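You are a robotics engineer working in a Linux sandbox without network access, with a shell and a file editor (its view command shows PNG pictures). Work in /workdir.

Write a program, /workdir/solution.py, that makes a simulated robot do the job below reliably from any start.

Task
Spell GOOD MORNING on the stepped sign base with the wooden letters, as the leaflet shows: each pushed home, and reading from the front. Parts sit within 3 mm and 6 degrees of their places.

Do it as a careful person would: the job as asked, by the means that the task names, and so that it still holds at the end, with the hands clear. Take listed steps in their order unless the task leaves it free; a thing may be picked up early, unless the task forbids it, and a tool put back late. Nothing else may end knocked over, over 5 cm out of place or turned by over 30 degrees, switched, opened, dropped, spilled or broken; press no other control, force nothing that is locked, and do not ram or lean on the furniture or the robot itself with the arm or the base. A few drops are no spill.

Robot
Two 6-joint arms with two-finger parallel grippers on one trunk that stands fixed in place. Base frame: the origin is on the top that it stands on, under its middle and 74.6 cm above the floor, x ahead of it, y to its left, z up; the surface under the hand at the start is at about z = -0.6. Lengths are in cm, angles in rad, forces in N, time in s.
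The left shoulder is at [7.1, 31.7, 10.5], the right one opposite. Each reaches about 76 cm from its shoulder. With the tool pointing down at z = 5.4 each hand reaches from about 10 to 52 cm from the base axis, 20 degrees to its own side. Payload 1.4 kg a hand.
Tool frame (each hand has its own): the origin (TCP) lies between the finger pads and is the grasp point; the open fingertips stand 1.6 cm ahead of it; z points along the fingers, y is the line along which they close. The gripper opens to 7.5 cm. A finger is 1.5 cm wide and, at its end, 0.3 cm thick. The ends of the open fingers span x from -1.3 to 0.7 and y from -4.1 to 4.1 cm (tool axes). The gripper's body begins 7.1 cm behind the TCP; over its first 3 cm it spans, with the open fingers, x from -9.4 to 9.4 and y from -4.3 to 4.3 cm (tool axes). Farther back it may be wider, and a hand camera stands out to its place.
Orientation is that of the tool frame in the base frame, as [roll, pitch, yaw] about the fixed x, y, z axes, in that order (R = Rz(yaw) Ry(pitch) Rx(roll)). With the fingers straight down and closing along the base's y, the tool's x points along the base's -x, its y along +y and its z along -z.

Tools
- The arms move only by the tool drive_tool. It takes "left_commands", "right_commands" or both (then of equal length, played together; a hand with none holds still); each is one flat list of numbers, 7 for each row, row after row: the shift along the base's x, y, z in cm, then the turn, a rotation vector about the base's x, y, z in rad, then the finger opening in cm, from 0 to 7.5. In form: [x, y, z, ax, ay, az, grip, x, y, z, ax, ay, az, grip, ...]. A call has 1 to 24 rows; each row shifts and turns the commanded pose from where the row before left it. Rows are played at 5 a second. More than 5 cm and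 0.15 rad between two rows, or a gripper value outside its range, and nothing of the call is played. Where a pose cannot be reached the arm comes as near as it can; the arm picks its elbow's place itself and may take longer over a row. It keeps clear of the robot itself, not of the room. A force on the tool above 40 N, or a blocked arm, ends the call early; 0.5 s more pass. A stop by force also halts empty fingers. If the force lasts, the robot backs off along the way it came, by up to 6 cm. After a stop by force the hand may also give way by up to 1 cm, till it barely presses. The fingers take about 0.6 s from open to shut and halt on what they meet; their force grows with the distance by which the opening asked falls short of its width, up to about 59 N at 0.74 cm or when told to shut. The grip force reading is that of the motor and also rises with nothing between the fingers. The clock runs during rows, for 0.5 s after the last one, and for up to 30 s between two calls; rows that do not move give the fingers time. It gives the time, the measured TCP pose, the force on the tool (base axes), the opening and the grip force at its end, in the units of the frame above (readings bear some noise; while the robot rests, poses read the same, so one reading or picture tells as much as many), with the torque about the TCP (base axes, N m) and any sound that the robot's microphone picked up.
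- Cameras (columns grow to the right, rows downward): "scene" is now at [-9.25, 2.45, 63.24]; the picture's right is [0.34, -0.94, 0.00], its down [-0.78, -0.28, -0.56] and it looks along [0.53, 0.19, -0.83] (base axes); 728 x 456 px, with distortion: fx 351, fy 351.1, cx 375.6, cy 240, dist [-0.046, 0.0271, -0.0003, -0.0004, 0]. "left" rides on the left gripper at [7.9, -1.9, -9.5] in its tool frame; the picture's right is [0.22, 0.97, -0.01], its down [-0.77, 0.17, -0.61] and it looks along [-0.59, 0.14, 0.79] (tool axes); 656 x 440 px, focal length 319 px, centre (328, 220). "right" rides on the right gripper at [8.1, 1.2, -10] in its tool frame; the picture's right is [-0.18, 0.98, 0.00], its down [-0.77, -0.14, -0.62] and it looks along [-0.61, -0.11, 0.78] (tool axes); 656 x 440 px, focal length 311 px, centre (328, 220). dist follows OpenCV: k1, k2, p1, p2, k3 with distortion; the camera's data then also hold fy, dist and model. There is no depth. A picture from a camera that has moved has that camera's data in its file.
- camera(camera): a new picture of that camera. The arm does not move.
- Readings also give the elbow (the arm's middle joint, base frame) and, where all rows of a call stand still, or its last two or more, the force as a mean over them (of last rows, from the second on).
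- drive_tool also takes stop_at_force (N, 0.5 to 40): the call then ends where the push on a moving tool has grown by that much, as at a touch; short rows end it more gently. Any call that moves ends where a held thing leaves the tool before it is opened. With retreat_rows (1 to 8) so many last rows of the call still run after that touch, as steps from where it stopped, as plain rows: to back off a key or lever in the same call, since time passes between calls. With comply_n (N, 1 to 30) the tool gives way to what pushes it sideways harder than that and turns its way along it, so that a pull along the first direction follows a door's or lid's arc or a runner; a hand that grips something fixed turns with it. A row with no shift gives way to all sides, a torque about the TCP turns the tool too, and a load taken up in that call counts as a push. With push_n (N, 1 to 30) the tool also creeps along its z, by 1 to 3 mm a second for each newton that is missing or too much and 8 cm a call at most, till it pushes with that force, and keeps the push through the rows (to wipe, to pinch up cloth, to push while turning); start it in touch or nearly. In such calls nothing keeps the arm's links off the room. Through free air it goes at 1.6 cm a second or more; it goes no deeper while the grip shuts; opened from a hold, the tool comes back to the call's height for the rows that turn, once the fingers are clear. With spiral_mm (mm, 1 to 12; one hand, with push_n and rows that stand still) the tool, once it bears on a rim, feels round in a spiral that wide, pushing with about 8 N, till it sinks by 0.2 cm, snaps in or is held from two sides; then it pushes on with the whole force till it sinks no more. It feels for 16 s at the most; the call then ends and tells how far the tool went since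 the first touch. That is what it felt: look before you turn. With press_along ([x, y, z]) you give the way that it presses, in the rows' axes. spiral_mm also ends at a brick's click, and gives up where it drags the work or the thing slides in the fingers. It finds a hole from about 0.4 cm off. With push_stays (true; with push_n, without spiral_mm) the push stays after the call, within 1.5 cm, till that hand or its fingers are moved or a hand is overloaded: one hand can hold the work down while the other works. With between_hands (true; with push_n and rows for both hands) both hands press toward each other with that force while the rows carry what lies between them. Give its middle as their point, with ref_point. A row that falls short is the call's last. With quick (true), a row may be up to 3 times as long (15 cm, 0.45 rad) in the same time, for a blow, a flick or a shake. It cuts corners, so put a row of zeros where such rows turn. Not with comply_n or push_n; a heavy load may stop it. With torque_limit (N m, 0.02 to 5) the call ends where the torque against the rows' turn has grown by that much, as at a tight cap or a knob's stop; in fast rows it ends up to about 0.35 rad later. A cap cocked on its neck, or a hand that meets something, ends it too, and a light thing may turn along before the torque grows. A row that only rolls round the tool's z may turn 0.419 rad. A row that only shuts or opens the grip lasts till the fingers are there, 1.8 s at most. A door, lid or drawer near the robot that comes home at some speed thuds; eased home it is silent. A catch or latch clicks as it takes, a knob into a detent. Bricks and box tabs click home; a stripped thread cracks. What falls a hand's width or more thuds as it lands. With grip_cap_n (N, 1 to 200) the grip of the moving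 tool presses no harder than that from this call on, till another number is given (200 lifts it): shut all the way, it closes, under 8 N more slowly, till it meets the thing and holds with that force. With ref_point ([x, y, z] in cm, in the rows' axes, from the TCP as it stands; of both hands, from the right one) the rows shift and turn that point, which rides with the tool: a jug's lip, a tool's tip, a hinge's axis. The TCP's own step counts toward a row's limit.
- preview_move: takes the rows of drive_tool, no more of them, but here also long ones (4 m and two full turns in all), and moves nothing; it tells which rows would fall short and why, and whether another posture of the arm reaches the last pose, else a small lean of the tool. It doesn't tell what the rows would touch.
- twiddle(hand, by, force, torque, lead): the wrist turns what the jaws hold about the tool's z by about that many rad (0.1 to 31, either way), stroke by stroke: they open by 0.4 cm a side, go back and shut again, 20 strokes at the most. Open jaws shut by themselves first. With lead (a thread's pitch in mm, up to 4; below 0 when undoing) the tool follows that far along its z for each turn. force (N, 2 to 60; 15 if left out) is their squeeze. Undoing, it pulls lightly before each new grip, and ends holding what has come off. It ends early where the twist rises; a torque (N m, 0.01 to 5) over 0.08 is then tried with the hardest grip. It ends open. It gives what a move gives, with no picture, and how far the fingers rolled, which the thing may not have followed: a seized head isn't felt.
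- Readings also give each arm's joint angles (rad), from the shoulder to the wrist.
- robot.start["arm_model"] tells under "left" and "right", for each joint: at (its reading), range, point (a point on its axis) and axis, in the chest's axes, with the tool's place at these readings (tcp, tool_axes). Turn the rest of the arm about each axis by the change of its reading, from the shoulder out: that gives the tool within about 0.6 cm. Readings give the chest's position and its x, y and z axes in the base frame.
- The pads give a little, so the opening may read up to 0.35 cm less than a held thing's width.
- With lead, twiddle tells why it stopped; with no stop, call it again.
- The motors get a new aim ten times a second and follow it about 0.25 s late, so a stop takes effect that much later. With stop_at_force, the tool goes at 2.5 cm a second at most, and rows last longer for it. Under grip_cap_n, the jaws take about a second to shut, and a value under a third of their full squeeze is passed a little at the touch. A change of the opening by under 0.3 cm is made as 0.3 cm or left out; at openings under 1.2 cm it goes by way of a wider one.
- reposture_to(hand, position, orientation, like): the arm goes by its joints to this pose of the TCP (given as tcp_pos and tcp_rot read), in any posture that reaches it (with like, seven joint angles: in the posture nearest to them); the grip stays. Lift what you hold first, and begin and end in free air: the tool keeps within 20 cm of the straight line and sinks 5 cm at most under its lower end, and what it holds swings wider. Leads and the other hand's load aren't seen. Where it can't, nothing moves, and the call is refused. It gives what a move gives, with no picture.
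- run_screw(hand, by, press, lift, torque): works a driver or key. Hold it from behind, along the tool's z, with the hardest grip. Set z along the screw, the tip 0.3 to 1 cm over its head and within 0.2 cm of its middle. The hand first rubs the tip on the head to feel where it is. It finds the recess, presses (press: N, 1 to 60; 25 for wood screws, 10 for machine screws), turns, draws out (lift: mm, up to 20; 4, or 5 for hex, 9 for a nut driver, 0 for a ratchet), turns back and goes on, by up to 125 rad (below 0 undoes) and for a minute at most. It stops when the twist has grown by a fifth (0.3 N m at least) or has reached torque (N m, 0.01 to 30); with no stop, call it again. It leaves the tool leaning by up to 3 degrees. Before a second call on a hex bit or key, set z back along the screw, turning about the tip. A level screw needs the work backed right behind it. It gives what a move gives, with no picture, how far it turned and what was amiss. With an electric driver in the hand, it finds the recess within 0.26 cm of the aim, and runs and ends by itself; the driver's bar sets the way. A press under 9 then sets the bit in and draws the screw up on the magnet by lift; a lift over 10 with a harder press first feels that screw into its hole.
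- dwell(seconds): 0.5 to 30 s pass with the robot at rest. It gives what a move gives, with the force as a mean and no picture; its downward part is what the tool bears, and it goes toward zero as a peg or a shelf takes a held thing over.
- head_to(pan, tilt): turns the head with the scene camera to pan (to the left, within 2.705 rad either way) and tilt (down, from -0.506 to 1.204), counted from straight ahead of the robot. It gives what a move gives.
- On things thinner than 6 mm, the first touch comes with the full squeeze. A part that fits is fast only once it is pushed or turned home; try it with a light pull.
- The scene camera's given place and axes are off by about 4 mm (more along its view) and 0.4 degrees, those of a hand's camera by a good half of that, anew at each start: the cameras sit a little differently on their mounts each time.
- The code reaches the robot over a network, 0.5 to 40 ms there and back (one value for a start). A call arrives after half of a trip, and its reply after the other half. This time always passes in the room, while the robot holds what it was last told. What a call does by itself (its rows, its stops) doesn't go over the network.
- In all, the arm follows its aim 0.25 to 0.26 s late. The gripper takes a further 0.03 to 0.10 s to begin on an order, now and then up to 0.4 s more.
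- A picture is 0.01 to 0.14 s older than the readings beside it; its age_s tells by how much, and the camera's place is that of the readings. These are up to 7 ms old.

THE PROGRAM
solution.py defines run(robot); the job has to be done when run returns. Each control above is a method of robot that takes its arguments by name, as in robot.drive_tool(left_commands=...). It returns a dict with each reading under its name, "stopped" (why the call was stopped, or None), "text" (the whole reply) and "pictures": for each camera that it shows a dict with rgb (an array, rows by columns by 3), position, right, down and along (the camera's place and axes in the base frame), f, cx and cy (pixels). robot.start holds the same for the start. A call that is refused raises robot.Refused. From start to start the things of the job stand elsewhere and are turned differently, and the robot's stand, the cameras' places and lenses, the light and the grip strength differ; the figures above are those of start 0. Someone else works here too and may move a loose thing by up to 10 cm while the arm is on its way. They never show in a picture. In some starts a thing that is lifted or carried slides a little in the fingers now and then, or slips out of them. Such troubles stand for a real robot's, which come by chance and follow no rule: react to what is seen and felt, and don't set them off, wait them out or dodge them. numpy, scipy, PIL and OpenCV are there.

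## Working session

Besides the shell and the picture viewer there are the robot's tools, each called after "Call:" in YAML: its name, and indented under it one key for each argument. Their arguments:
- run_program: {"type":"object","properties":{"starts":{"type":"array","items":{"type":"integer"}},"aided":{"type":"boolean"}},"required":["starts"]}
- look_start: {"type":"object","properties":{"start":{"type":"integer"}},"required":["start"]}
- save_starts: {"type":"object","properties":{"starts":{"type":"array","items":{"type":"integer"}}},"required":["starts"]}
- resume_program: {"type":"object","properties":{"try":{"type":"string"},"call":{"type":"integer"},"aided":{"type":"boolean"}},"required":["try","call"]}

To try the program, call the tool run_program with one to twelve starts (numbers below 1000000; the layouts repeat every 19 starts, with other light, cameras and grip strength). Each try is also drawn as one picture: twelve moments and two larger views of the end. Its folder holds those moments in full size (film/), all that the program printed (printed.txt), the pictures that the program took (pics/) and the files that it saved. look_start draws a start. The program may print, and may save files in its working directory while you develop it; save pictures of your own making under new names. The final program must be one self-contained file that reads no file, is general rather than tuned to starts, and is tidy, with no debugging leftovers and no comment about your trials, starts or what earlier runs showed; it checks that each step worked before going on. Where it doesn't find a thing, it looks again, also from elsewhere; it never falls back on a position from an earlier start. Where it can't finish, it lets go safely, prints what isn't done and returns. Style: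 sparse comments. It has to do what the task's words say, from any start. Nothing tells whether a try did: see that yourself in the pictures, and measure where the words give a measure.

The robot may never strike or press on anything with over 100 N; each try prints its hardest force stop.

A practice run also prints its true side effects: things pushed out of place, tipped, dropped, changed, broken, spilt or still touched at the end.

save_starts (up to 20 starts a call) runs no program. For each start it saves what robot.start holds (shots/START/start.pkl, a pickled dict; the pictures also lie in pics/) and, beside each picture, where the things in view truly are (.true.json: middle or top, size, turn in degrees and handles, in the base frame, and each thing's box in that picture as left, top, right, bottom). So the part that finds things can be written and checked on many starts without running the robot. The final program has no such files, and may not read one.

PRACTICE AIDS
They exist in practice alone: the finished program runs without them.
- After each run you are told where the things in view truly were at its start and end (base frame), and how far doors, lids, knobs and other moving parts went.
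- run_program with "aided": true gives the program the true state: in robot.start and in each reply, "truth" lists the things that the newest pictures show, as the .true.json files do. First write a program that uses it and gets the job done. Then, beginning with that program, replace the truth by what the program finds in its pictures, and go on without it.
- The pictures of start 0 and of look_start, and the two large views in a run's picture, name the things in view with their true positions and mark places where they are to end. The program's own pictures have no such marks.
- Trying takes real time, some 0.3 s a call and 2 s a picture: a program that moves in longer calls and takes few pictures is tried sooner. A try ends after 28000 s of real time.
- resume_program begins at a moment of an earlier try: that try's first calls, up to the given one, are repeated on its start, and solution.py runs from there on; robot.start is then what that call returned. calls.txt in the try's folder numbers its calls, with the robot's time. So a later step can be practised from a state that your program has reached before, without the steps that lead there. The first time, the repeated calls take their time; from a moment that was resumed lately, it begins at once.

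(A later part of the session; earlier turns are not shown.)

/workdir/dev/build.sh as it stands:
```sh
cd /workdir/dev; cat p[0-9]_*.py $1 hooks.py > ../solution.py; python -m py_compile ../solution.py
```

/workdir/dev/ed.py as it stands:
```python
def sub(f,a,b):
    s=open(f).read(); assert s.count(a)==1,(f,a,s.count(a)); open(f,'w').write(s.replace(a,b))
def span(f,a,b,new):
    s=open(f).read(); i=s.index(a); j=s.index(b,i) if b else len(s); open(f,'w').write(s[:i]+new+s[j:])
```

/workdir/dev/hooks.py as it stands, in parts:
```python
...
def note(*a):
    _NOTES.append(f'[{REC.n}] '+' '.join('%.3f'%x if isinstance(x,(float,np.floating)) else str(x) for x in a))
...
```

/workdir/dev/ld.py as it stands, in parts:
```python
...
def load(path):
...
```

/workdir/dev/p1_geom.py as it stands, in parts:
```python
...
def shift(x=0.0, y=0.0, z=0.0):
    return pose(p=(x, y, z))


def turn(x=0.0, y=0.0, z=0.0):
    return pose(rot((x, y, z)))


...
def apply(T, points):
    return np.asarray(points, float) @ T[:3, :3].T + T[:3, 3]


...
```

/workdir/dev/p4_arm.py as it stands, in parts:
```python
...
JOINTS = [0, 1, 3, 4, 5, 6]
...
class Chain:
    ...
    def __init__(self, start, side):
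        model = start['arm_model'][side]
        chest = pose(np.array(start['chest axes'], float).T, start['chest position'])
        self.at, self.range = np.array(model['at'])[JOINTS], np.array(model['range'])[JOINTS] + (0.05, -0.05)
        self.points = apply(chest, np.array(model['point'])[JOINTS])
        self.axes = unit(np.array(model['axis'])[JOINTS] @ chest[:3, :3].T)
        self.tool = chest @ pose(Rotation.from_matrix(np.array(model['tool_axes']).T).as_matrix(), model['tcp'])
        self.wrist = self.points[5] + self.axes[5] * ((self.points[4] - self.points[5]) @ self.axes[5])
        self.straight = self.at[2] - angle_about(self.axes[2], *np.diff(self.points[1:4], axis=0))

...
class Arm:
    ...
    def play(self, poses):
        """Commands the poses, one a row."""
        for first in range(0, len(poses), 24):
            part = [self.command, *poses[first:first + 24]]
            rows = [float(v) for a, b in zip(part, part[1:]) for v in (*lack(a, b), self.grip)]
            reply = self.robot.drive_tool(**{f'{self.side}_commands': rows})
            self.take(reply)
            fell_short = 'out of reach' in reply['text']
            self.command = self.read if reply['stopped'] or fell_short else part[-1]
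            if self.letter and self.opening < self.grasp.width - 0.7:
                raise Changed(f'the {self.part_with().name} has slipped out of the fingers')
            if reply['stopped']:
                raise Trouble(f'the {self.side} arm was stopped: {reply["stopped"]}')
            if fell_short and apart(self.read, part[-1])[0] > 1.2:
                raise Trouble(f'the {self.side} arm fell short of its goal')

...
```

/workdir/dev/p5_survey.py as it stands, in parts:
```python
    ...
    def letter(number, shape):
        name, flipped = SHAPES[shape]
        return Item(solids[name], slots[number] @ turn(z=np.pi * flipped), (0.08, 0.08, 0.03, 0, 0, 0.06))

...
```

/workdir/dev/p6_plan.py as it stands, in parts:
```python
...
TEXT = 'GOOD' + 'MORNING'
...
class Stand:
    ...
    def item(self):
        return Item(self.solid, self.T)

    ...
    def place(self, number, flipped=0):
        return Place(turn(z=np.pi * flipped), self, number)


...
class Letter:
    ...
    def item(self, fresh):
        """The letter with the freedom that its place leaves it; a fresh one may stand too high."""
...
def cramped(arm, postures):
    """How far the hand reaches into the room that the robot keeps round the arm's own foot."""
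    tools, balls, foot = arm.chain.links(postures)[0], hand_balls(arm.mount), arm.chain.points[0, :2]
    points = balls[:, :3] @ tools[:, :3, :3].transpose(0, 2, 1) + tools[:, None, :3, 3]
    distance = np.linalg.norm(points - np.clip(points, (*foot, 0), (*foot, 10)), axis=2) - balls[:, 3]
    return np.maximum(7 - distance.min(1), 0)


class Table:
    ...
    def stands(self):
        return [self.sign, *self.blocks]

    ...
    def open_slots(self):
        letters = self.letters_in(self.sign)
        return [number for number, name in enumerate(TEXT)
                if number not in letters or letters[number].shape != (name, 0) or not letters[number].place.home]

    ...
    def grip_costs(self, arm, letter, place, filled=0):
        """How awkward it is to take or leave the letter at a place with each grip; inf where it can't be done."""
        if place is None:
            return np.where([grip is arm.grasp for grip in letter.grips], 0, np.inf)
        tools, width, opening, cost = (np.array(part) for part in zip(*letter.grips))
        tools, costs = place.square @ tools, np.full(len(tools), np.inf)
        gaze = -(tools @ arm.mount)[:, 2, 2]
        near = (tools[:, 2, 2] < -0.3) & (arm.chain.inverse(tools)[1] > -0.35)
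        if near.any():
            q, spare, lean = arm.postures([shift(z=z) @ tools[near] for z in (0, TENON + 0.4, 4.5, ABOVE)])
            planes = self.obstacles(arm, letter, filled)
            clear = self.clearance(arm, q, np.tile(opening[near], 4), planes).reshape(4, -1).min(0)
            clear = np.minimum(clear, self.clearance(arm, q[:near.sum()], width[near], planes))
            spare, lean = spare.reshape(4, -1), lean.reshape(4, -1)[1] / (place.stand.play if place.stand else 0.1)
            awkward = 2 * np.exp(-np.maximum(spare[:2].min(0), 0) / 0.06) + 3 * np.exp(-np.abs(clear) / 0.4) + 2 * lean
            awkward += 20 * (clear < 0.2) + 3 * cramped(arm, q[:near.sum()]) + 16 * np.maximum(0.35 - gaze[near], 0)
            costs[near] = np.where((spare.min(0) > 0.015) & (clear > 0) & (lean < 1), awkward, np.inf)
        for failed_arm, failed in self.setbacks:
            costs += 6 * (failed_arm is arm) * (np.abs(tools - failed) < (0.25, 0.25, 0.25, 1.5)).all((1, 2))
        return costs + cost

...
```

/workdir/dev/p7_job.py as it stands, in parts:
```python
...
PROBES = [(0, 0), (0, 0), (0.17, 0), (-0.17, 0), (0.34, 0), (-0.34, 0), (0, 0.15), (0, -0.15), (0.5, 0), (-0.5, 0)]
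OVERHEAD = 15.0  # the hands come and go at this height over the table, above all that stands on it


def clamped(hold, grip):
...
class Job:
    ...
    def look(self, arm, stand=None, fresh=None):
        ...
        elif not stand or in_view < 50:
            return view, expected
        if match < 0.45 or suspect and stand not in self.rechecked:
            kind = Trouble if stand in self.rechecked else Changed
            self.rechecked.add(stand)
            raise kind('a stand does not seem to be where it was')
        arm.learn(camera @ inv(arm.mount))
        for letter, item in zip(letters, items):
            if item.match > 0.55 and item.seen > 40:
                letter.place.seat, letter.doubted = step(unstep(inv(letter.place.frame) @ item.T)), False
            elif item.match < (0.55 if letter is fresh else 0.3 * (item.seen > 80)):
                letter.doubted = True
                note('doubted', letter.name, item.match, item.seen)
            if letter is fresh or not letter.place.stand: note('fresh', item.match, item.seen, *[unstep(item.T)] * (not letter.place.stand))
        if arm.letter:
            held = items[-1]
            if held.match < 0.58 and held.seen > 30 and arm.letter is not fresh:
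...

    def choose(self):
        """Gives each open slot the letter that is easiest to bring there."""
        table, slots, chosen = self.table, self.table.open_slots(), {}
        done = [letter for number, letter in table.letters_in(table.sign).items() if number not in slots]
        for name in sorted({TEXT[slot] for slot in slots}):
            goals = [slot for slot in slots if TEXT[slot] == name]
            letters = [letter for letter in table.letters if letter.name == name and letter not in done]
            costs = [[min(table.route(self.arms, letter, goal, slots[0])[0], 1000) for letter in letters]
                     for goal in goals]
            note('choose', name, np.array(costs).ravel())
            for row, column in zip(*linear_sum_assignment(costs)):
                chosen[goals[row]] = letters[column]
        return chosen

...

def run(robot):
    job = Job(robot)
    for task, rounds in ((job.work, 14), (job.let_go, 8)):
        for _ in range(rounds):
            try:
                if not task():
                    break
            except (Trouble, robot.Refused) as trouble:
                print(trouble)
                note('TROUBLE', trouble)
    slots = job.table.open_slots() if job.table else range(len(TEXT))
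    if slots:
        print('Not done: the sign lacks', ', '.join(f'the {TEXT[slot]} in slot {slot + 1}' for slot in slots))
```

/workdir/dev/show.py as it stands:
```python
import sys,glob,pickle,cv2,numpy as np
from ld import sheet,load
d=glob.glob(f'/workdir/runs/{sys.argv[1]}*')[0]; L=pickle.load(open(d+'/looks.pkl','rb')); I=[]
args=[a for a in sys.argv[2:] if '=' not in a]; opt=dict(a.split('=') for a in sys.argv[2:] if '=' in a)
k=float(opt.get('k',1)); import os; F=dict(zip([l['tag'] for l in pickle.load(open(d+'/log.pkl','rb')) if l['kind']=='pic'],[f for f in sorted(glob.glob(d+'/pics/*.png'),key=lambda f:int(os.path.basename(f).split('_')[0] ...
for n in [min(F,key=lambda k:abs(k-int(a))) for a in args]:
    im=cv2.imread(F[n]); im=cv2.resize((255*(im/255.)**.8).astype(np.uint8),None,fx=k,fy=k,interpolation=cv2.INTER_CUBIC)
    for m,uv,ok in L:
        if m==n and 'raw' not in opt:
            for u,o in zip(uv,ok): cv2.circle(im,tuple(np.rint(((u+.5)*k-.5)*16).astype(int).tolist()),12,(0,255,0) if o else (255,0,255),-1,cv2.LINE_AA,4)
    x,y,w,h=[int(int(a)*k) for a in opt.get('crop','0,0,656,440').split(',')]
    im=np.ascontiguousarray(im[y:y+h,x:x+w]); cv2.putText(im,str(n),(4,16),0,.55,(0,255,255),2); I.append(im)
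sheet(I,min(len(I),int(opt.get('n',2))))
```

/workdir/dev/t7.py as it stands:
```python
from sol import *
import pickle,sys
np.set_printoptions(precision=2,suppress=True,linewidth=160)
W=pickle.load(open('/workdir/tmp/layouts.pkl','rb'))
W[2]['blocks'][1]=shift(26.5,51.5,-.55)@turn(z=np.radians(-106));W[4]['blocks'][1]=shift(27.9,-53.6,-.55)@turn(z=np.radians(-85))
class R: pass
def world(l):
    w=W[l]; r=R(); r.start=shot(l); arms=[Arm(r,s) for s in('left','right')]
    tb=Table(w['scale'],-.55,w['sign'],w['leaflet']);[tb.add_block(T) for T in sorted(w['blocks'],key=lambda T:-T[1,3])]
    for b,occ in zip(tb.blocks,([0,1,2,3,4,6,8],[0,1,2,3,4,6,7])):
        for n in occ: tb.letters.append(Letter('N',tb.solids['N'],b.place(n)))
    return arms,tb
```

Call:
run_program:
  starts: [20,26,27,28]

```text
start 20: the program ran to its end; ended at 1580 s after 674 calls; force stops 0; side effects: none; picture: runs/017_start20/film.png
truly, at the start (base frame, cm): wooden n letter middle [20.8, 46.5, 3.4], turned -100.0 degrees; wooden o letter middle [38.4, 55.0, 3.4], turned -103.0 degrees; wooden r letter middle [44.3, -17.8, 3.4], turned 105.0 degrees; wooden g letter middle [36.5, -20.1, 3.4], turned 105.0 degrees; wooden m letter middle [28.7, -22.3, 3.4], turned 100.0 degrees; wooden i letter middle [45.8, -23.1, 3.4], turned 113.0 degrees; wooden o letter middle [22.4, 57.4, 3.4], turned -97.0 degrees; wooden d letter middle [36.8, 44.1, 3.4], turned 83.0 degrees; wooden o letter middle [27.2, -17.0, 3.4], turned 106.0 degrees; wooden n letter middle [30.4, 56.2, 3.4], turned 87.0 degrees; wooden g letter middle [42.7, -12.5, 3.4], turned 113.0 degrees; letter block middle [36.5, -20.1, 0.5], turned -74.0 degrees; wooden v letter middle [35.0, -14.8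, 3.4], turned -74.0 degrees; wooden e letter middle [29.6, 50.8, 3.4], turned -99.0 degrees; letter block middle [29.6, 50.8, 0.5], turned -99.0 degrees; wooden a letter middle [37.6, 49.6, 3.4], turned -99.0 degrees
truly, at the end (base frame, cm): wooden n letter middle [35.7, 17.9, 3.9], turned -92.0 degrees; wooden o letter middle [36.1, 27.8, 3.9], turned 89.0 degrees; wooden r letter middle [35.9, 22.9, 3.9], turned -93.0 degrees; wooden g letter middle [35.2, 3.1, 3.9], turned -93.0 degrees; wooden m letter middle [36.3, 32.8, 3.9], turned -92.0 degrees; wooden i letter middle [35.5, 13.0, 3.9], turned -92.0 degrees; wooden o letter middle [40.9, 20.2, 8.1], turned -92.0 degrees; wooden d letter middle [40.6, 10.3, 8.1], turned -93.0 degrees; wooden o letter middle [40.8, 15.3, 8.1], turned -92.0 degrees; wooden n letter middle [35.3, 8.0, 3.9], turned -92.0 degrees; wooden g letter middle [50.4, -1.4, 0.5], turned 83.0 degrees
the G has slipped out of the fingers
the O has slipped out of the fingers
the O has slipped out of the fingers
the O has slipped out of the fingers
a stand does not seem to be where it was
a stand does not seem to be where it was
the O is not where it was seen
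Not done: the sign lacks the G in slot 1

start 26: the program ran to its end; ended at 934 s after 524 calls; force stops 0; side effects: none; picture: runs/017_start26/film.png
truly, at the start (base frame, cm): wooden n letter middle [36.9, 44.8, 3.1], turned 122.0 degrees; wooden o letter middle [18.0, -14.7, 3.1], turned -84.0 degrees; wooden r letter middle [26.7, -19.7, 3.1], turned 96.0 degrees; wooden g letter middle [34.5, -13.3, 3.1], turned 96.0 degrees; wooden m letter middle [18.5, -20.4, 3.1], turned -84.0 degrees; wooden i letter middle [22.3, 36.8, 3.1], turned -62.0 degrees; wooden o letter middle [35.5, -24.6, 3.1], turned 95.0 degrees; wooden d letter middle [16.9, 46.7, 3.1], turned -62.0 degrees; wooden o letter middle [24.1, 50.7, 3.1], turned -62.0 degrees; wooden n letter middle [31.4, 54.7, 3.1], turned -69.0 degrees; wooden g letter middle [35.0, -19.0, 3.1], turned -85.0 degrees; wooden e letter middle [26.9, 45.8, 3.1], turned -61.0 degrees; letter block middle [26.9, 45.8, 0.1], turned -61.0 degrees; wooden a letter middle [34.1, 49.8, 3.1], turned -61.0 degrees; letter block middle [26.7, -19.7, 0.1], turned -85.0 degrees; wooden v letter middle [26.3, -14.0, 3.1], turned -85.0 degrees
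truly, at the end (base frame, cm): wooden n letter middle [30.7, 11.4, 3.7], turned -85.0 degrees; wooden o letter middle [29.8, 21.5, 3.7], turned -86.0 degrees; wooden r letter middle [30.3, 16.4, 3.7], turned -85.0 degrees; wooden g letter middle [35.3, 19.4, 8.0], turned -85.0 degrees; wooden m letter middle [29.5, 26.5, 3.7], turned 95.0 degrees; wooden i letter middle [31.1, 6.3, 3.7], turned -86.0 degrees; wooden o letter middle [36.1, 9.2, 8.0], turned -85.0 degrees; wooden d letter middle [36.6, 4.2, 8.0], turned -85.0 degrees; wooden o letter middle [35.7, 14.3, 8.0], turned 95.0 degrees; wooden n letter middle [31.4, 1.3, 3.7], turned -86.0 degrees; wooden g letter middle [31.8, -3.8, 3.7], turned -85.0 degrees; wooden e letter middle [26.9, 45.7, 3.1], turned -61.0 degrees
the G has slipped out of the fingers
the O has slipped out of the fingers
the O has slipped out of the fingers

start 27: the program ran to its end; ended at 1756 s after 617 calls; force stops 0; side effects: none; picture: runs/017_start27/film.png
truly, at the start (base frame, cm): wooden n letter middle [28.4, -39.6, 2.9], turned 44.0 degrees; wooden r letter middle [23.6, 32.4, 2.9], turned -86.0 degrees; wooden g letter middle [39.5, 33.6, 2.9], turned -86.0 degrees; wooden m letter middle [21.2, -24.4, 2.9], turned -138.0 degrees; wooden i letter middle [30.8, 43.8, 2.9], turned -86.0 degrees; wooden o letter middle [36.2, -32.0, 2.9], turned -133.0 degrees; wooden d letter middle [38.7, 44.4, 2.9], turned 94.0 degrees; wooden o letter middle [32.3, -35.8, 2.9], turned -136.0 degrees; wooden n letter middle [25.1, -20.6, 2.9], turned -129.0 degrees; wooden g letter middle [26.8, -30.1, 2.9], turned -136.0 degrees; wooden a letter middle [39.1, 39.0, 2.9], turned -86.0 degrees;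 wooden e letter middle [31.2, 38.4, 2.9], turned -86.0 degrees; wooden v letter middle [30.6, -26.3, 2.9], turned -136.0 degrees; letter block middle [31.2, 38.4, 0.1], turned -86.0 degrees; letter block middle [26.8, -30.1, 0.1], turned -136.0 degrees; stepped sign base middle [31.7, 3.9, 2.4], turned -90.0 degrees
truly, at the end (base frame, cm): wooden n letter middle [28.5, -39.7, 2.9], turned 43.0 degrees; wooden o letter middle [19.7, 13.2, -0.2], turned -1.0 degrees; wooden r letter middle [23.6, 32.5, 2.9], turned -86.0 degrees; wooden g letter middle [34.3, 11.2, 7.6], turned -89.0 degrees; wooden m letter middle [29.2, 18.5, 3.5], turned -90.0 degrees; wooden i letter middle [30.8, 43.9, 2.9], turned -86.0 degrees; wooden o letter middle [34.4, 1.5, 7.6], turned 91.0 degrees; wooden d letter middle [34.4, -3.4, 7.6], turned -89.0 degrees; wooden o letter middle [34.3, 6.3, 7.6], turned -90.0 degrees; wooden n letter middle [25.2, -20.8, 2.9], turned -130.0 degrees; wooden g letter middle [26.8, -30.2, 2.9], turned -136.0 degrees
the O has slipped out of the fingers
the O has slipped out of the fingers
the O has slipped out of the fingers
the O is not where it was seen
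the O is not where it was seen
the O is not where it was seen
the O is not where it was seen
the O is not where it was seen
the O is not where it was seen
the O is not where it was seen
the O is not where it was seen
the O is not where it was seen
the O has to be found anew on the table
the left arm fell short of its goal
the left arm fell short of its goal
the O has to be found anew on the table
Not done: the sign lacks the O in slot 6, the R in slot 7, the N in slot 8, the I in slot 9, the N in slot 10, the G in slot 11

start 28: the program ran to its end; ended at 919 s after 443 calls; force stops 0; side effects: none; picture: runs/017_start28/film.png
truly, at the start (base frame, cm): wooden n letter middle [35.8, 19.0, 3.8], turned -94.0 degrees; wooden o letter middle [19.3, 18.2, 3.8], turned 94.0 degrees; wooden r letter middle [34.0, -59.0, 3.8], turned -93.0 degrees; wooden g letter middle [17.8, -52.4, 3.8], turned -93.0 degrees; wooden i letter middle [19.8, 6.9, 3.8], turned 93.0 degrees; wooden o letter middle [27.5, 18.6, 3.8], turned 86.0 degrees; wooden d letter middle [25.8, -58.5, 3.8], turned 94.0 degrees; wooden o letter middle [17.5, -58.0, 3.8], turned -97.0 degrees; wooden n letter middle [33.7, -64.6, 3.8], turned 94.0 degrees; wooden g letter middle [36.4, 7.7, 3.8], turned 93.0 degrees; stepped sign base middle [34.2, -23.6, 3.4], turned -89.0 degrees; leaflet middle [55.3, -31.2, 13.2], turned -102.0 degrees; wooden a letter middle [36.1, 13.3, 3.8], turned -87.0 degrees; wooden e letter middle [27.8, 12.9, 3.8], turned -87.0 degrees; letter block middle [27.8, 12.9, 0.9], turned -87.0 degrees; wooden v letter middle [26.1, -52.9, 3.8], turned -93.0 degrees
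truly, at the end (base frame, cm): wooden n letter middle [31.7, -23.7, 4.4], turned -88.0 degrees; wooden o letter middle [31.5, -13.5, 4.4], turned 91.0 degrees; wooden r letter middle [31.6, -18.6, 4.4], turned -88.0 degrees; wooden g letter middle [36.8, -16.0, 8.7], turned -89.0 degrees; wooden m letter middle [31.4, -8.5, 4.4], turned 91.0 degrees; wooden i letter middle [31.9, -28.7, 4.4], turned -89.0 degrees; wooden o letter middle [44.3, -19.4, 0.6], turned 159.0 degrees; wooden d letter middle [37.2, -31.1, 8.7], turned -90.0 degrees; wooden o letter middle [37.0, -26.1, 8.7], turned 91.0 degrees; wooden n letter middle [32.0, -33.9, 4.4], turned -89.0 degrees; wooden g letter middle [32.1, -38.9, 4.4], turned -89.0 degrees; spill dish middle [20.2, 65.8, 1.0], turned -87.0 degrees; letter block middle [25.8, -59.1, 0.9], turned -92.0 degrees; wooden v letter middle [26.0, -53.4, 3.8], turned -92.0 degrees; paddle wheel middle [30.2, 68.2, 2.0], turned -95.0 degrees
the O has slipped out of the fingers
the O has slipped out of the fingers
the O has slipped out of the fingers
the O has slipped out of the fingers
Not done: the sign lacks the O in slot 2
```

```bash
cd /workdir; f(){ grep "CARRY\|DROP\|TROUBLE\|spot\|LOOSE\|doubted" runs/$1/notes.txt | cut -c1-150; }; f 017_start20 | head -24; echo; f 017_start28 | head -40; echo; f 017_start27 | sed -n '8,60p'
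```

```text
[14] doubted E 0.265 200
[16] CARRY G right w 1.3 axis [ 0.435  0.    -0.9  ] from (1, 0) to (0, 9, 1)
[27] DROP G from [40.547 -4.47  18.483]
[29] TROUBLE the G has slipped out of the fingers
[37] spot [49.05  -2.556  0.871] [array([48.946, -2.471,  0.871])]
[37] LOOSE G 0.791 middle [50.069 -1.586  0.525] normal [ 0.002 -0.114  0.993] up [ 0.995 -0.101 -0.013]
[37] CARRY O left w 1.3 axis [-0.149  0.    -0.989] from (2, 6) to (0, 1, 1)
[47] DROP O from [34.51  42.558 18.619]
[49] TROUBLE the O has slipped out of the fingers
[56] spot [31.266 45.095  2.796] [array([32.719, 45.194,  3.202])]
[56] LOOSE O 0.904 middle [32.451 45.374  2.282] normal [ 0.019  0.063 -0.998] up [-0.901  0.434  0.01 ]
[60] spot [49.135 -2.548  0.871] [array([48.92 , -2.489,  0.871])]
[60] LOOSE G 0.792 middle [50.142 -1.573  0.427] normal [-0.001 -0.1    0.995] up [ 0.995 -0.102 -0.009]
[60] CARRY O left w 3.7 axis [-0.     0.976 -0.219] from None to None
[65] doubted G 0.182 158
[74] doubted G 0.163 166
[88] doubted G 0.205 157
[88] CARRY O left w 3.7 axis [-0.     0.867 -0.498] from None to (2, 6, 0)
[90] doubted G 0.159 96
[100] doubted G 0.146 182
[112] CARRY O left w 1.3 axis [-0.149  0.    -0.989] from (2, 6) to (0, 1, 1)
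[122] doubted G 0.227 84
[134] CARRY O left w 1.3 axis [-0.296  0.    -0.955] from (2, 0) to (0, 2, 1)
[142] DROP O from [37.687 54.419 13.948]

[19] doubted I 0.271 169
[22] CARRY G right w 1.4 axis [ 0.  0. -1.] from (1, 6) to (0, 0, 0)
[46] CARRY O right w 1.4 axis [-0.435  0.    -0.9  ] from (2, 3) to (0, 1, 0)
[55] DROP O from [ 35.966 -20.98   19.287]
[57] TROUBLE the O has slipped out of the fingers
[65] spot [ 43.399 -21.07    0.978] [array([ 44.048, -18.984,   0.978])]
[65] LOOSE O 0.853 middle [ 44.123 -18.735   0.276] normal [ 0.036 -0.011 -0.999] up [0.367 0.93  0.003]
[65] CARRY O right w 1.4 axis [ 0.  0. -1.] from (1, 7) to (0, 2, 0)
[74] DROP O from [ 30.075 -45.835  18.713]
[76] TROUBLE the O has slipped out of the fingers
[83] spot [ 23.227 -42.649   0.978] [array([ 24.23 , -42.761,   0.978])]
[83] LOOSE O 0.888 middle [ 23.958 -42.721   0.38 ] normal [ 0.035 -0.059  0.998] up [-0.998  0.047  0.038]
[85] spot [ 43.479 -21.082   0.978] [array([ 44.124, -18.632,   0.978])]
[85] LOOSE O 0.898 middle [ 44.091 -18.699   0.154] normal [ 0.007  0.067 -0.998] up [0.365 0.929 0.065]
[85] CARRY O right w 3.8 axis [-0.    -0.867 -0.498] from None to (1, 6, 1)
[88] doubted O 0.163 155
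[90] doubted O 0.152 96
[98] doubted O 0.193 165
[100] doubted O 0.068 106
[111] doubted O 0.145 119
[122] doubted O 0.103 163
[122] CARRY O right w 1.4 axis [ 0.  0. -1.] from (1, 6) to (0, 2, 1)
[129] DROP O from [ 17.36  -51.468   8.941]
[131] TROUBLE the O has slipped out of the fingers
[137] spot [ 17.465 -52.766   3.063] [array([ 16.611, -51.86 ,   1.966])]
[137] LOOSE O 0.787 middle [ 16.945 -51.934   3.443] normal [ 0.999 -0.042  0.008] up [-0.007  0.012  1.   ]
[140] spot [ 16.945 -51.934   3.492] [array([ 17.676, -51.916,   2.706])]
[140] LOOSE O 0.844 middle [ 16.998 -51.994   3.365] normal [ 0.999 -0.045 -0.005] up [ 0.005 -0.004  1.   ]
[143] spot [ 43.479 -21.082   0.978] [array([ 44.147, -18.63 ,   0.978])]
[143] LOOSE O 0.888 middle [ 44.126 -18.764   0.36 ] normal [-0.045  0.06   0.997] up [ 0.366  0.93  -0.039]
[143] CARRY O right w 1.4 axis [ 0.  0. -1.] from None to (0, 2, 0)
[153] DROP O from [ 35.539 -28.274  18.913]
[155] TROUBLE the O has slipped out of the fingers
[163] spot [ 22.176 -16.916   0.978] [array([ 22.746, -16.637,   0.978])]
[163] LOOSE O 0.876 middle [ 22.935 -16.855   0.256] normal [-0.048 -0.012  0.999] up [ 0.616 -0.787  0.02 ]
[165] spot [ 43.402 -21.082   0.978] [array([ 44.125, -18.612,   0.978])]
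[165] LOOSE O 0.908 middle [ 44.091 -18.727   0.23 ] normal [ 0.023  0.007 -1.   ] up [0.368 0.93  0.014]
[165] CARRY O right w 3.8 axis [-0.    -0.867 -0.498] from None to (1, 6, 1)
[178] doubted O 0.213 164
[180] doubted O 0.099 115

[86] spot [ 39.651 -12.709   1.835] [array([ 41.74 , -13.33 ,   0.523])]
[86] LOOSE O 0.852 middle [ 39.938 -12.857   1.997] normal [-0.958  0.288  0.017] up [ 0.017 -0.004  1.   ]
[86] CARRY O right w 1.3 axis [ 0.296  0.    -0.955] from None to (0, 2, 1)
[98] DROP O from [ 39.832 -12.824  11.083]
[100] TROUBLE the O has slipped out of the fingers
[108] spot [ 36.005 -17.571   0.523] [array([ 36.472, -17.204,   0.523])]
[108] LOOSE O 0.863 middle [ 36.401 -17.229   0.372] normal [-0.087  0.153 -0.984] up [-0.451 -0.887 -0.098]
[110] spot [ 36.343 -17.341   0.359] [array([ 36.539, -17.417,   0.523])]
[110] LOOSE O 0.839 middle [ 36.49  -17.396   0.26 ] normal [-0.105  0.062 -0.993] up [-0.447 -0.895 -0.009]
[110] CARRY O left w 1.3 axis [-0.149  0.    -0.989] from (2, 6) to (0, 2, 1)
[120] DROP O from [35.166 27.072 20.633]
[122] TROUBLE the O has slipped out of the fingers
[130] spot [ 36.013 -17.575   0.523] [array([ 36.468, -17.197,   0.523]), array([41.688, 25.807,  0.523])]
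[130] LOOSE O 0.846 middle [ 36.395 -17.249   0.281] normal [-0.082  0.074 -0.994] up [-0.448 -0.894 -0.029]
[135] spot [40.939 27.198  0.523] [array([40.711, 26.971,  0.523])]
[135] LOOSE O 0.738 middle [40.594 27.103  0.805] normal [ 0.003 -1.     0.001] up [ 0.993  0.003 -0.114]
[137] spot [40.72  27.104  0.79 ] [array([40.636, 26.72 ,  0.523])]
[137] LOOSE O 0.853 middle [40.615 27.073  0.897] normal [ 0.004 -1.     0.008] up [ 0.994  0.003 -0.108]
[137] CARRY O right w 3.7 axis [-0.     0.976 -0.219] from None to None
[144] TROUBLE the O is not where it was seen
[153] spot [ 36.018 -17.578   0.523] [array([ 36.469, -17.194,   0.523]), array([41.633, 25.839,  0.523])]
[153] LOOSE O 0.847 middle [ 36.414 -17.217   0.399] normal [-0.06   0.159 -0.985] up [-0.452 -0.885 -0.115]
[155] spot [ 36.356 -17.329   0.385] [array([ 36.504, -17.434,   0.523])]
[155] LOOSE O 0.830 middle [ 36.49  -17.38    0.209] normal [ 0.09  -0.062  0.994] up [-0.451 -0.892 -0.015]
[160] spot [40.936 27.197  0.523] [array([40.76 , 27.332,  0.523])]
[160] LOOSE O 0.854 middle [40.593 27.083  1.093] normal [ 0.004 -1.    -0.006] up [ 0.995  0.005 -0.098]
[163] spot [40.72  27.084  1.08 ] [array([40.608, 26.589,  0.523])]
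[163] LOOSE O 0.858 middle [40.594 27.124  0.981] normal [-0.004  1.    -0.004] up [ 0.994  0.003 -0.106]
[163] CARRY O right w 6.4 axis [ 0. -1. -0.] from None to None
[170] TROUBLE the O is not where it was seen
[179] spot [ 36.01  -17.575   0.523] [array([ 36.471, -17.212,   0.523]), array([41.647, 25.769,  0.523])]
[179] LOOSE O 0.855 middle [ 36.405 -17.261   0.274] normal [-0.071  0.079 -0.994] up [-0.447 -0.894 -0.039]
[184] spot [40.948 27.195  0.523] [array([40.758, 27.328,  0.523])]
[184] LOOSE O 0.841 middle [40.592 27.071  1.111] normal [ 0.004 -1.    -0.006] up [ 0.995  0.005 -0.101]
[187] spot [40.719 27.071  1.098] [array([40.606, 26.602,  0.523])]
[187] LOOSE O 0.870 middle [40.594 27.15   0.997] normal [ 0.    -1.     0.003] up [ 0.994  0.    -0.107]
[187] CARRY O right w 6.4 axis [ 0.296  0.955 -0.   ] from None to None
[194] TROUBLE the O is not where it was seen
[203] spot [ 36.012 -17.569   0.523] [array([ 36.475, -17.222,   0.523]), array([41.099, 26.755,  0.523])]
[203] LOOSE O 0.844 middle [ 36.399 -17.252   0.318] normal [-0.101  0.119 -0.988] up [-0.449 -0.892 -0.061]
[205] spot [ 36.342 -17.365   0.31 ] [array([ 36.543, -17.377,   0.523])]
[205] LOOSE O 0.819 middle [ 36.492 -17.385   0.275] normal [ 0.062 -0.088  0.994] up [-0.451 -0.891 -0.051]
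[210] spot [40.95  27.19   0.523] [array([40.763, 27.325,  0.523])]
[210] LOOSE O 0.832 middle [40.607 27.078  1.076] normal [ 0.003 -1.    -0.005] up [ 0.995  0.004 -0.098]
[213] spot [40.734 27.079  1.063] [array([40.608, 26.596,  0.523])]
[213] LOOSE O 0.868 middle [40.605 27.095  0.942] normal [ 0.002 -1.     0.001] up [ 0.994  0.002 -0.107]
[213] CARRY O right w 6.4 axis [ 0.296 -0.955 -0.   ] from None to None
[220] TROUBLE the O is not where it was seen
[229] spot [ 36.012 -17.58    0.523] [array([ 36.476, -17.229,   0.523]), array([41.694, 27.247,  0.523])]
[229] LOOSE O 0.859 middle [ 36.403 -17.237   0.33 ] normal [-0.092  0.159 -0.983] up [-0.452 -0.886 -0.101]
[231] spot [ 36.346 -17.35    0.317] [array([ 36.528, -17.428,   0.523])]
[231] LOOSE O 0.849 middle [ 36.492 -17.408   0.303] normal [-0.089  0.073 -0.993] up [-0.451 -0.892 -0.025]
[236] spot [40.952 27.195  0.523] [array([40.753, 27.325,  0.523])]
```

```bash
cd /workdir/dev; sed -n '/^\[137\] CARRY/,/^\[144\] TROUBLE/p;/^\[163\] CARRY/,/^\[170\] TROUBLE/p' ../runs/017_start27/notes.txt | cut -c1-150; grep "CARRY\|TROUBLE" ../runs/017_start27/notes.txt | tail -28 | cut -c1-130; python show.py 017_start27 130 142 144 166 168 170 n=3 && echo ok
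```

```text
[137] CARRY O right w 3.7 axis [-0.     0.976 -0.219] from None to None
[137] path margin 0.151
[139] path margin 3.866
[142]   look r m 0.69 n 880 surprise [ 0.109 -0.011 -0.023 -0.001  0.005  0.003]
[142] fresh 0.483 155 [ 37.416 -15.544  -0.349  -0.431  -1.984   1.947]
[142] fresh 0.000 0 [38.753 27.066  1.099  2.336  0.013  2.096]
[144]   look r m 0.65 n 525 surprise [-0.025  0.035  0.158 -0.001  0.001  0.   ]
[144] fresh 0.415 162 [ 37.371 -15.435  -0.174  -0.414  -1.976   1.9  ]
[144] fresh 0.000 0 [38.753 27.066  1.099  2.336  0.013  2.096]
[144] TROUBLE the O is not where it was seen
[163] CARRY O right w 6.4 axis [ 0. -1. -0.] from None to None
[163] path margin 0.963
[165] path margin 3.951
[168]   look r m 0.72 n 889 surprise [ 0.09   0.161 -0.046 -0.002  0.004  0.001]
[168] fresh 0.513 162 [ 37.394 -15.72   -0.263   1.54   -0.376  -0.393]
[168] fresh 0.000 0 [38.732 27.118  1.18  -0.006  1.677 -0.   ]
[170]   look r m 0.67 n 464 surprise [ 0.141  0.179 -0.065 -0.001  0.003  0.   ]
[170] fresh 0.358 158 [ 37.514 -15.766  -0.221   1.565  -0.362  -0.379]
[170] fresh 0.000 0 [38.732 27.118  1.18  -0.006  1.677 -0.   ]
[170] TROUBLE the O is not where it was seen
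[187] CARRY O right w 6.4 axis [ 0.296  0.955 -0.   ] from None to None
[194] TROUBLE the O is not where it was seen
[213] CARRY O right w 6.4 axis [ 0.296 -0.955 -0.   ] from None to None
[220] TROUBLE the O is not where it was seen
[239] CARRY O right w 3.7 axis [-0.     0.976 -0.219] from None to None
[246] TROUBLE the O is not where it was seen
[263] CARRY O right w 6.4 axis [ 0. -1. -0.] from None to None
[270] TROUBLE the O is not where it was seen
[286] CARRY O right w 6.4 axis [ 0.296  0.955 -0.   ] from None to None
[293] TROUBLE the O is not where it was seen
[311] CARRY O right w 6.4 axis [ 0.296 -0.955 -0.   ] from None to None
[318] TROUBLE the O is not where it was seen
[335] CARRY O right w 3.7 axis [-0.     0.976 -0.219] from None to None
[342] TROUBLE the O is not where it was seen
[360] CARRY O right w 3.7 axis [-0.     0.974  0.227] from None to None
[390] CARRY O right w 3.7 axis [-0.     0.783 -0.622] from None to (0, 7, 0)
[417] CARRY O left w 1.3 axis [ 0.149  0.    -0.989] from (0, 7) to (0, 2, 0)
[444] CARRY D left w 1.3 axis [ 0.296  0.    -0.955] from (2, 0) to (0, 3, 0)
[469] CARRY M left w 1.3 axis [ 0.565  0.    -0.825] from (1, 7) to (0, 4, 0)
[491] CARRY O left w 1.3 axis [-0.974  0.     0.227] from None to None
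[519] TROUBLE the O has to be found anew on the table
[528] CARRY O right w 3.7 axis [-0.    -0.997  0.079] from None to None
[557] CARRY O left w 3.7 axis [-0.    -0.867 -0.498] from None to (2, 6, 1)
[583] TROUBLE the left arm fell short of its goal
[585] CARRY O left w 3.7 axis [-0.    -0.867 -0.498] from None to (2, 6, 1)
[595] TROUBLE the left arm fell short of its goal
[597] CARRY O left w 3.7 axis [-0.    -0.867 -0.498] from None to None
[614] TROUBLE the O has to be found anew on the table
ok
```

View /workdir/tmp/a.png

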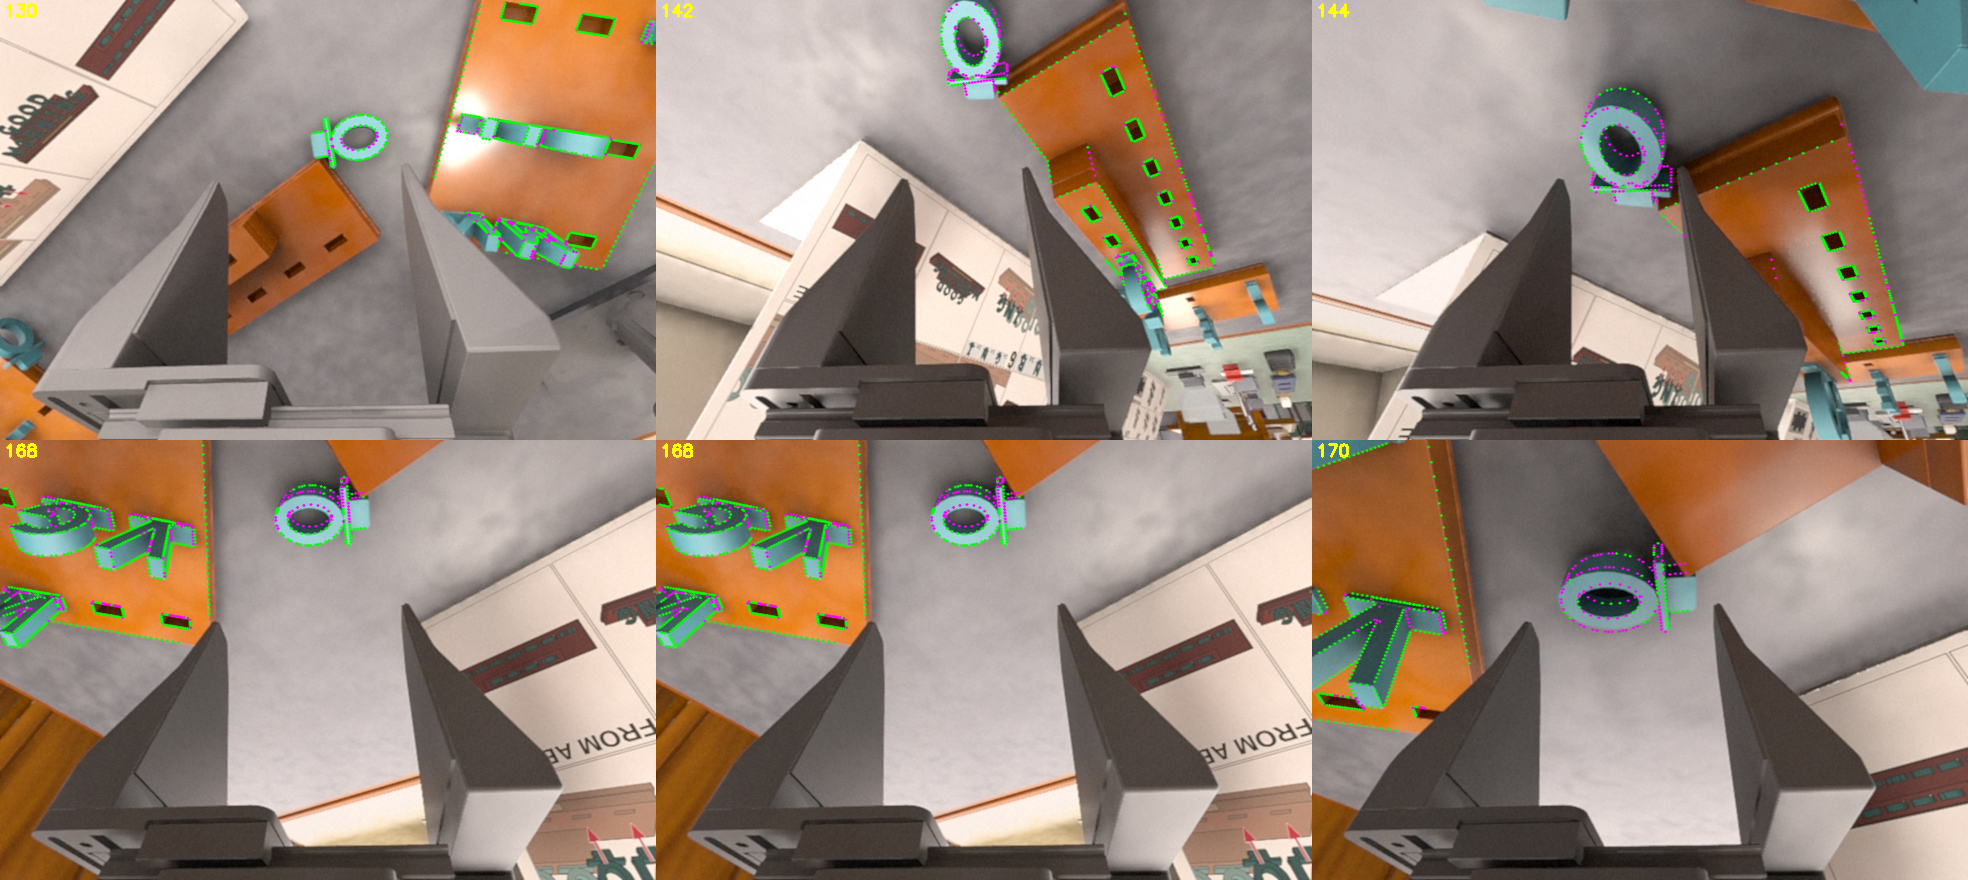

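```bash
cd /workdir/dev; sed -n '/^\[557\] CARRY/,/^\[583\] TROUBLE/p' ../runs/017_start27/notes.txt | cut -c1-150 | tail -22; python - <<'EOF'
import pickle,numpy as np
L=pickle.load(open('/workdir/runs/017_start27/log.pkl','rb'))
for n in (583,595): print(L[n]['o']['text'][:900]); print()
EOF
```

```text
[562] fresh 0.699 37 [ 19.77  -13.695  -0.25    0.008  -2.211  -2.22 ]
[564]   look l m 0.70 n 557 surprise [ 0.032 -0.045  0.034  0.002 -0.001  0.004]
[564] fresh 0.696 150 [ 19.848 -13.78   -0.3     0.004   2.216   2.216]
[566]   look l m 0.68 n 452 surprise [ 0.008 -0.075 -0.061  0.003 -0.    -0.001]
[566] fresh 0.691 144 [ 19.862 -13.748  -0.314  -0.003   2.213   2.228]
[566] pick off [-0.461 -0.213 -0.256  0.006 -0.007  0.005]
[567] pick off [-0.124 -0.143 -0.06   0.007 -0.007  0.003]
[568] pick off [-0.035 -0.129  0.038 -0.005 -0.     0.001]
[569] closed 3.520
[570]   look l m 0.70 n 242 surprise [ 0.03   0.002  0.001 -0.003  0.003  0.   ] held 0.57 135 [-0.041  0.048 -0.043  0.002  0.    -0.003]
[570] hold [-0.041  0.058 -0.007  0.002  0.    -0.003]
[571] path margin 0.075
[574]   look l m 0.79 n 538 surprise [ 0.448 -0.156 -0.024 -0.006  0.021  0.006] held 0.58 134 [ 0.  0.  0. -0.  0.  0.]
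[576]   look l m 0.82 n 906 surprise [ 0.151  0.115 -0.128 -0.001  0.006  0.008] held 0.59 134 [-0.  0. -0. -0.  0. -0.]
[576] enter [-0.159  0.18   2.539 -0.007 -0.009 -0.001] lag 0.135 (0, 0)
[577] enter [-0.153  0.047  2.214 -0.003  0.002  0.001] lag 0.166 (0, 0)
[578] enter [ 0.091 -0.1    1.907 -0.006 -0.003 -0.   ] lag 0.209 (0, 0)
[579] enter [-0.102  0.007  1.527  0.002  0.007 -0.005] lag 0.195 (0, 0)
[580] enter [-0.101  0.005  1.126  0.003  0.002 -0.011] lag 0.160 (0, 0)
[581] enter [ 0.07   0.076  0.796  0.004 -0.005  0.003] lag 0.188 (0, 0)
[582] enter [ 0.124 -0.06   0.682 -0.004 -0.     0.004] lag 0.419 (0, 0)
[583] TROUBLE the left arm fell short of its goal
time: 1671.9
left_tcp_pos: [22.63, 44.09, 5.53]
left_tcp_rot: [2.972, -1.075, 0.267]
left_wrist_force: [1.2, 0.6, 5.0]
left_moment: [-0.32, 0.74, -0.21]
left_opening: 3.52
left_grasp_force: 56.1
left_joint angles: [-1.573, -0.267, 0.0, 2.943, 0.326, 0.494, 1.819]
left_elbow: [6.01, 25.0, 35.99]
left hand out of reach, approached as far as the arm can: row 2 (row 2: the arm would meet the robot's body; short by 0.4 cm and 0.0 rad)
right_tcp_pos: [-10.32, -65.95, 20.32]
right_tcp_rot: [3.141, 0.304, 1.143]
right_wrist_force: [0.5, 1.1, -0.5]
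right_moment: [0.03, -0.02, 0.01]
right_opening: 4.61
right_grasp_force: 0.2
right_joint angles: [-1.997, 0.449, 0.0, 0.942, 1.447, 1.571, 0.002]
right_elbow: [0.4, -42.31, 34.31]
left joints allow a turn about the tool's z of: [2.269, 0.0]
chest position: [-0.01, -0.0, 10.5]
chest axes: [[1.0, 0.0, 0.0], [0.0, 1.0, 0.0], [0.0, 0.0, 1.0]]
head pan, til

time: 1705.1
left_tcp_pos: [22.67, 44.12, 5.4]
left_tcp_rot: [2.986, -1.077, 0.249]
left_wrist_force: [2.1, -1.7, 5.1]
left_moment: [-0.26, 0.5, -0.27]
left_opening: 3.52
left_grasp_force: 55.8
left_joint angles: [-1.573, -0.255, 0.0, 2.943, 0.318, 0.492, 1.81]
left_elbow: [5.99, 25.32, 36.12]
left hand out of reach, approached as far as the arm can: row 2 (row 2: the arm would meet the robot's body; short by 0.4 cm and 0.0 rad)
right_tcp_pos: [-10.32, -65.95, 20.32]
right_tcp_rot: [3.141, 0.304, 1.143]
right_wrist_force: [1.5, -0.4, -0.4]
right_moment: [-0.03, -0.01, 0.0]
right_opening: 4.61
right_grasp_force: 0.0
right_joint angles: [-1.997, 0.449, 0.0, 0.942, 1.447, 1.571, 0.002]
right_elbow: [0.4, -42.31, 34.31]
left joints allow a turn about the tool's z of: [2.269, 0.0]
chest position: [-0.01, -0.0, 10.5]
chest axes: [[1.0, 0.0, 0.0], [0.0, 1.0, 0.0], [0.0, 0.0, 1.0]]
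head pan, til
```

```bash
cd /workdir/dev; cat > /tmp/t.py <<'EOF'
from t7 import *
import glob
arms,tb=world(8)
A=dict(left=arms[0],right=arms[1]); rows=[]; okc=[]
for d in sorted(glob.glob('/workdir/runs/01[2-7]*')):
    try: L=pickle.load(open(d+'/log.pkl','rb'))
    except Exception: continue
    for l in L[1:]:
        if l['kind']!='move' or l['name']!='drive_tool': continue
        s=list(l['kw'])[0].split('_')[0]; q=np.array(l['o'][s+'_joint angles'])[JOINTS]
        t=l['o']['text']
        if "meet the robot" in t: print(d[-11:],l['n'],s,q,cramped(A[s],q[None]),t[t.index('can: row'):][:100].split('\n')[0])
        elif q[2]>2.6: okc.append((float(cramped(A[s],q[None])[0]),d[-11:],l['n'],q))
for r in sorted(okc,key=lambda r:-r[0])[:60:4]: print('ok',r)
for r in sorted(okc,key=lambda r:-r[3][2])[:40:4]: print('ok2',r)
EOF
PYTHONPATH=. python /tmp/t.py | cut -c1-200
```

```text
Traceback (most recent call last):
  File "/tmp/t.py", line 1, in <module>
    from t7 import *
  File "/workdir/dev/t7.py", line 1, in <module>
    from sol import *
  File "/workdir/dev/sol.py", line 3, in <module>
    for _f in sorted(glob.glob('/workdir/dev/p[0-9]_*.py')): exec(compile(open(_f).read(),_f,'exec'))
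                                                             ~~~~^^^^^^^^^^^^^^^^^^^^^^^^^^^^^^^^^^^^
  File "/workdir/dev/p1_geom.py", line 9, in <module>
    import cv2
ModuleNotFoundError: No module named 'cv2'
```

```bash
cd /workdir/dev; cp /tmp/t.py t18.py; python t18.py | cut -c1-200
```

```text
012_start46 119 right [ 0.27 -0.67  2.38  1.03  1.37 -0.49] [2.29] can: row 5 (row 5: the arm would meet the robot's body; short by 1.6 cm and 0.0 rad)
016_start26 421 right [ 0.75 -0.6   2.34  1.35  1.4  -1.17] [0.] can: row 7 (row 7: the arm would meet the robot's body; short by 0.2 cm and 0.07 rad)
016_start27 180 right [ 0.42 -0.36  2.4   0.96  1.53 -0.39] [2.13] can: row 8 (row 8: the arm would meet the robot's body; short by 0.6 cm and 0.0 rad)
016_start27 182 right [ 0.42 -0.36  2.4   0.96  1.53 -0.39] [2.13] can: row 2 (row 2: the arm would meet the robot's body; short by 0.3 cm and 0.0 rad)
016_start27 183 right [ 0.42 -0.36  2.4   0.96  1.53 -0.39] [2.13] can: row 2 (row 2: the arm would meet the robot's body; short by 0.3 cm and 0.0 rad)
017_start27 583 left [-1.57 -0.27  2.94  0.33  0.49  1.82] [0.] can: row 2 (row 2: the arm would meet the robot's body; short by 0.4 cm and 0.0 rad)
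017_start27 595 left [-1.57 -0.26  2.94  0.32  0.49  1.81] [0.] can: row 2 (row 2: the arm would meet the robot's body; short by 0.4 cm and 0.0 rad)
ok (0.1072078328318602, '017_start20', 208, array([ 0.21, -0.54,  2.74,  0.88,  1.21,  1.83]))
ok (0.056620925036187764, '017_start20', 211, array([ 0.22, -0.52,  2.76,  0.83,  1.21,  1.83]))
ok (0.0, '015_start24', 96, array([ 0.67, -0.2 ,  2.65,  0.18,  2.3 , -0.07]))
ok (0.0, '016_start24', 115, array([ 0.62, -0.51,  2.79,  0.27,  1.97, -0.86]))
ok (0.0, '016_start24', 192, array([ 0.45, -0.55,  2.84,  0.15,  1.72, -0.86]))
ok (0.0, '017_start20', 213, array([ 0.21, -0.51,  2.77,  0.81,  1.18,  1.82]))
ok (0.0, '017_start27', 575, array([-1.59, -0.39,  2.9 ,  0.52,  0.49,  1.78]))
ok (0.0, '017_start27', 580, array([-1.57, -0.29,  2.92,  0.4 ,  0.5 ,  1.79]))
ok (0.0, '017_start27', 590, array([-1.57, -0.35,  2.91,  0.45,  0.5 ,  1.81]))
ok (0.0, '017_start27', 594, array([-1.57, -0.26,  2.94,  0.32,  0.5 ,  1.81]))
ok2 (0.0, '017_start27', 582, array([-1.57, -0.27,  2.94,  0.33,  0.49,  1.82]))
ok2 (0.0, '017_start27', 592, array([-1.57, -0.3 ,  2.93,  0.38,  0.5 ,  1.82]))
ok2 (0.0, '017_start27', 579, array([-1.57, -0.32,  2.91,  0.44,  0.5 ,  1.8 ]))
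ok2 (0.0, '017_start27', 575, array([-1.59, -0.39,  2.9 ,  0.52,  0.49,  1.78]))
ok2 (0.0, '017_start20', 214, array([ 0.21, -0.5 ,  2.78,  0.79,  1.17,  1.82]))
ok2 (0.012972250517734984, '017_start20', 212, array([ 0.21, -0.52,  2.77,  0.82,  1.2 ,  1.82]))
ok2 (0.0034135218072135487, '017_start20', 209, array([ 0.21, -0.53,  2.75,  0.86,  1.21,  1.82]))
ok2 (0.10322418984536075, '017_start20', 206, array([ 0.21, -0.56,  2.71,  0.92,  1.21,  1.82]))
ok2 (0.0, '015_start24', 99, array([ 0.67, -0.2 ,  2.65,  0.18,  2.31, -0.07]))
ok2 (0.0, '016_start24', 610, array([ 0.5 , -0.3 ,  2.61,  0.07,  1.95,  0.27]))
```

```bash
cd /workdir/dev; cat > x3.py <<'EOF'
from ed import *
sub('p4_arm.py','''        self.points = apply(chest''','''        self.range[2, 1] = min(self.range[2, 1], 2.8)  # folded farther, the arm meets itself
        self.points = apply(chest''')
sub('p6_plan.py','''    """How far the hand reaches into the room that the robot keeps round the arm's own foot."""''','''    """The cost of reaching into the room that the robot keeps round the arm's own foot."""''')
sub('p6_plan.py','''    return np.maximum(7 - distance.min(1), 0)''','''    return np.interp(distance.min(1), (3, 5.3, 7), (40, 5, 0))''')
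sub('p6_plan.py','3 * cramped(','cramped(')
sub('p7_job.py','''            if item.match > 0.55 and item.seen > 40:''','''            if item.match > (0.55 if letter.place.stand else 0.34) and item.seen > 40:''')
span('p7_job.py','def run(robot)',None,'''def run(robot):
    job = Job(robot)
    for task in (job.work, job.let_go):
        least, patience = len(TEXT), PATIENCE
        while patience:
            try:
                if not task():
                    break
            except (Trouble, robot.Refused) as trouble:
                print(trouble)
                note('TROUBLE', trouble)
            patience = PATIENCE if len(job.undone()) < least else patience - 1
            least = min(least, len(job.undone()))
    if job.undone():
        print('Not done: the sign lacks', ', '.join(f'the {TEXT[slot]} in slot {slot + 1}' for slot in job.undone()))
''')
sub('p7_job.py','''    def choose(self):''','''    def undone(self):
        return self.table.open_slots() if self.table else range(len(TEXT))

    def choose(self):''')
sub('p7_job.py','''above all that stands on it
''','''above all that stands on it
PATIENCE = 9  # fresh beginnings in a row that may fail to fill a slot
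''')
EOF
python x3.py; cat > e_move.py <<'EOF'
# dev test: shifts the program's belief of a stand, as if the stand had been moved
_mv=dict(rng=None,count=0)
_carry=Job.carry
def _c(self,letter,arm,grip,place):
    if _mv['rng'] is None: _mv['rng']=np.random.default_rng(int(self.robot.start['pictures']['scene']['rgb'].sum())%9973)
    r=_mv['rng']
    if letter.place and letter.place.stand and r.random()<0.4 and _mv['count']<5:
        for _ in range(30):
            st=letter.place.stand if r.random()<.6 else place.stand; T0=st.T; d=r.uniform(2,10); a=r.uniform(0,6.28); y=r.normal(0,.12)*(r.random()<.5)
            st.T=shift(d*np.cos(a),d*np.sin(a))@T0@turn(z=y); k=[g is grip for g in letter.grips].index(True)
            if self.table.grip_costs(arm,letter,letter.place)[k]+self.table.grip_costs(arm,letter,place)[k]<25:
                note('MOVED',self.table.stands.index(st),d,a,y); _mv['count']+=1; break
            st.T=T0
    return _carry(self,letter,arm,grip,place)
Job.carry=_c
EOF
sh build.sh e_move.py
```

```text
(no output)
```

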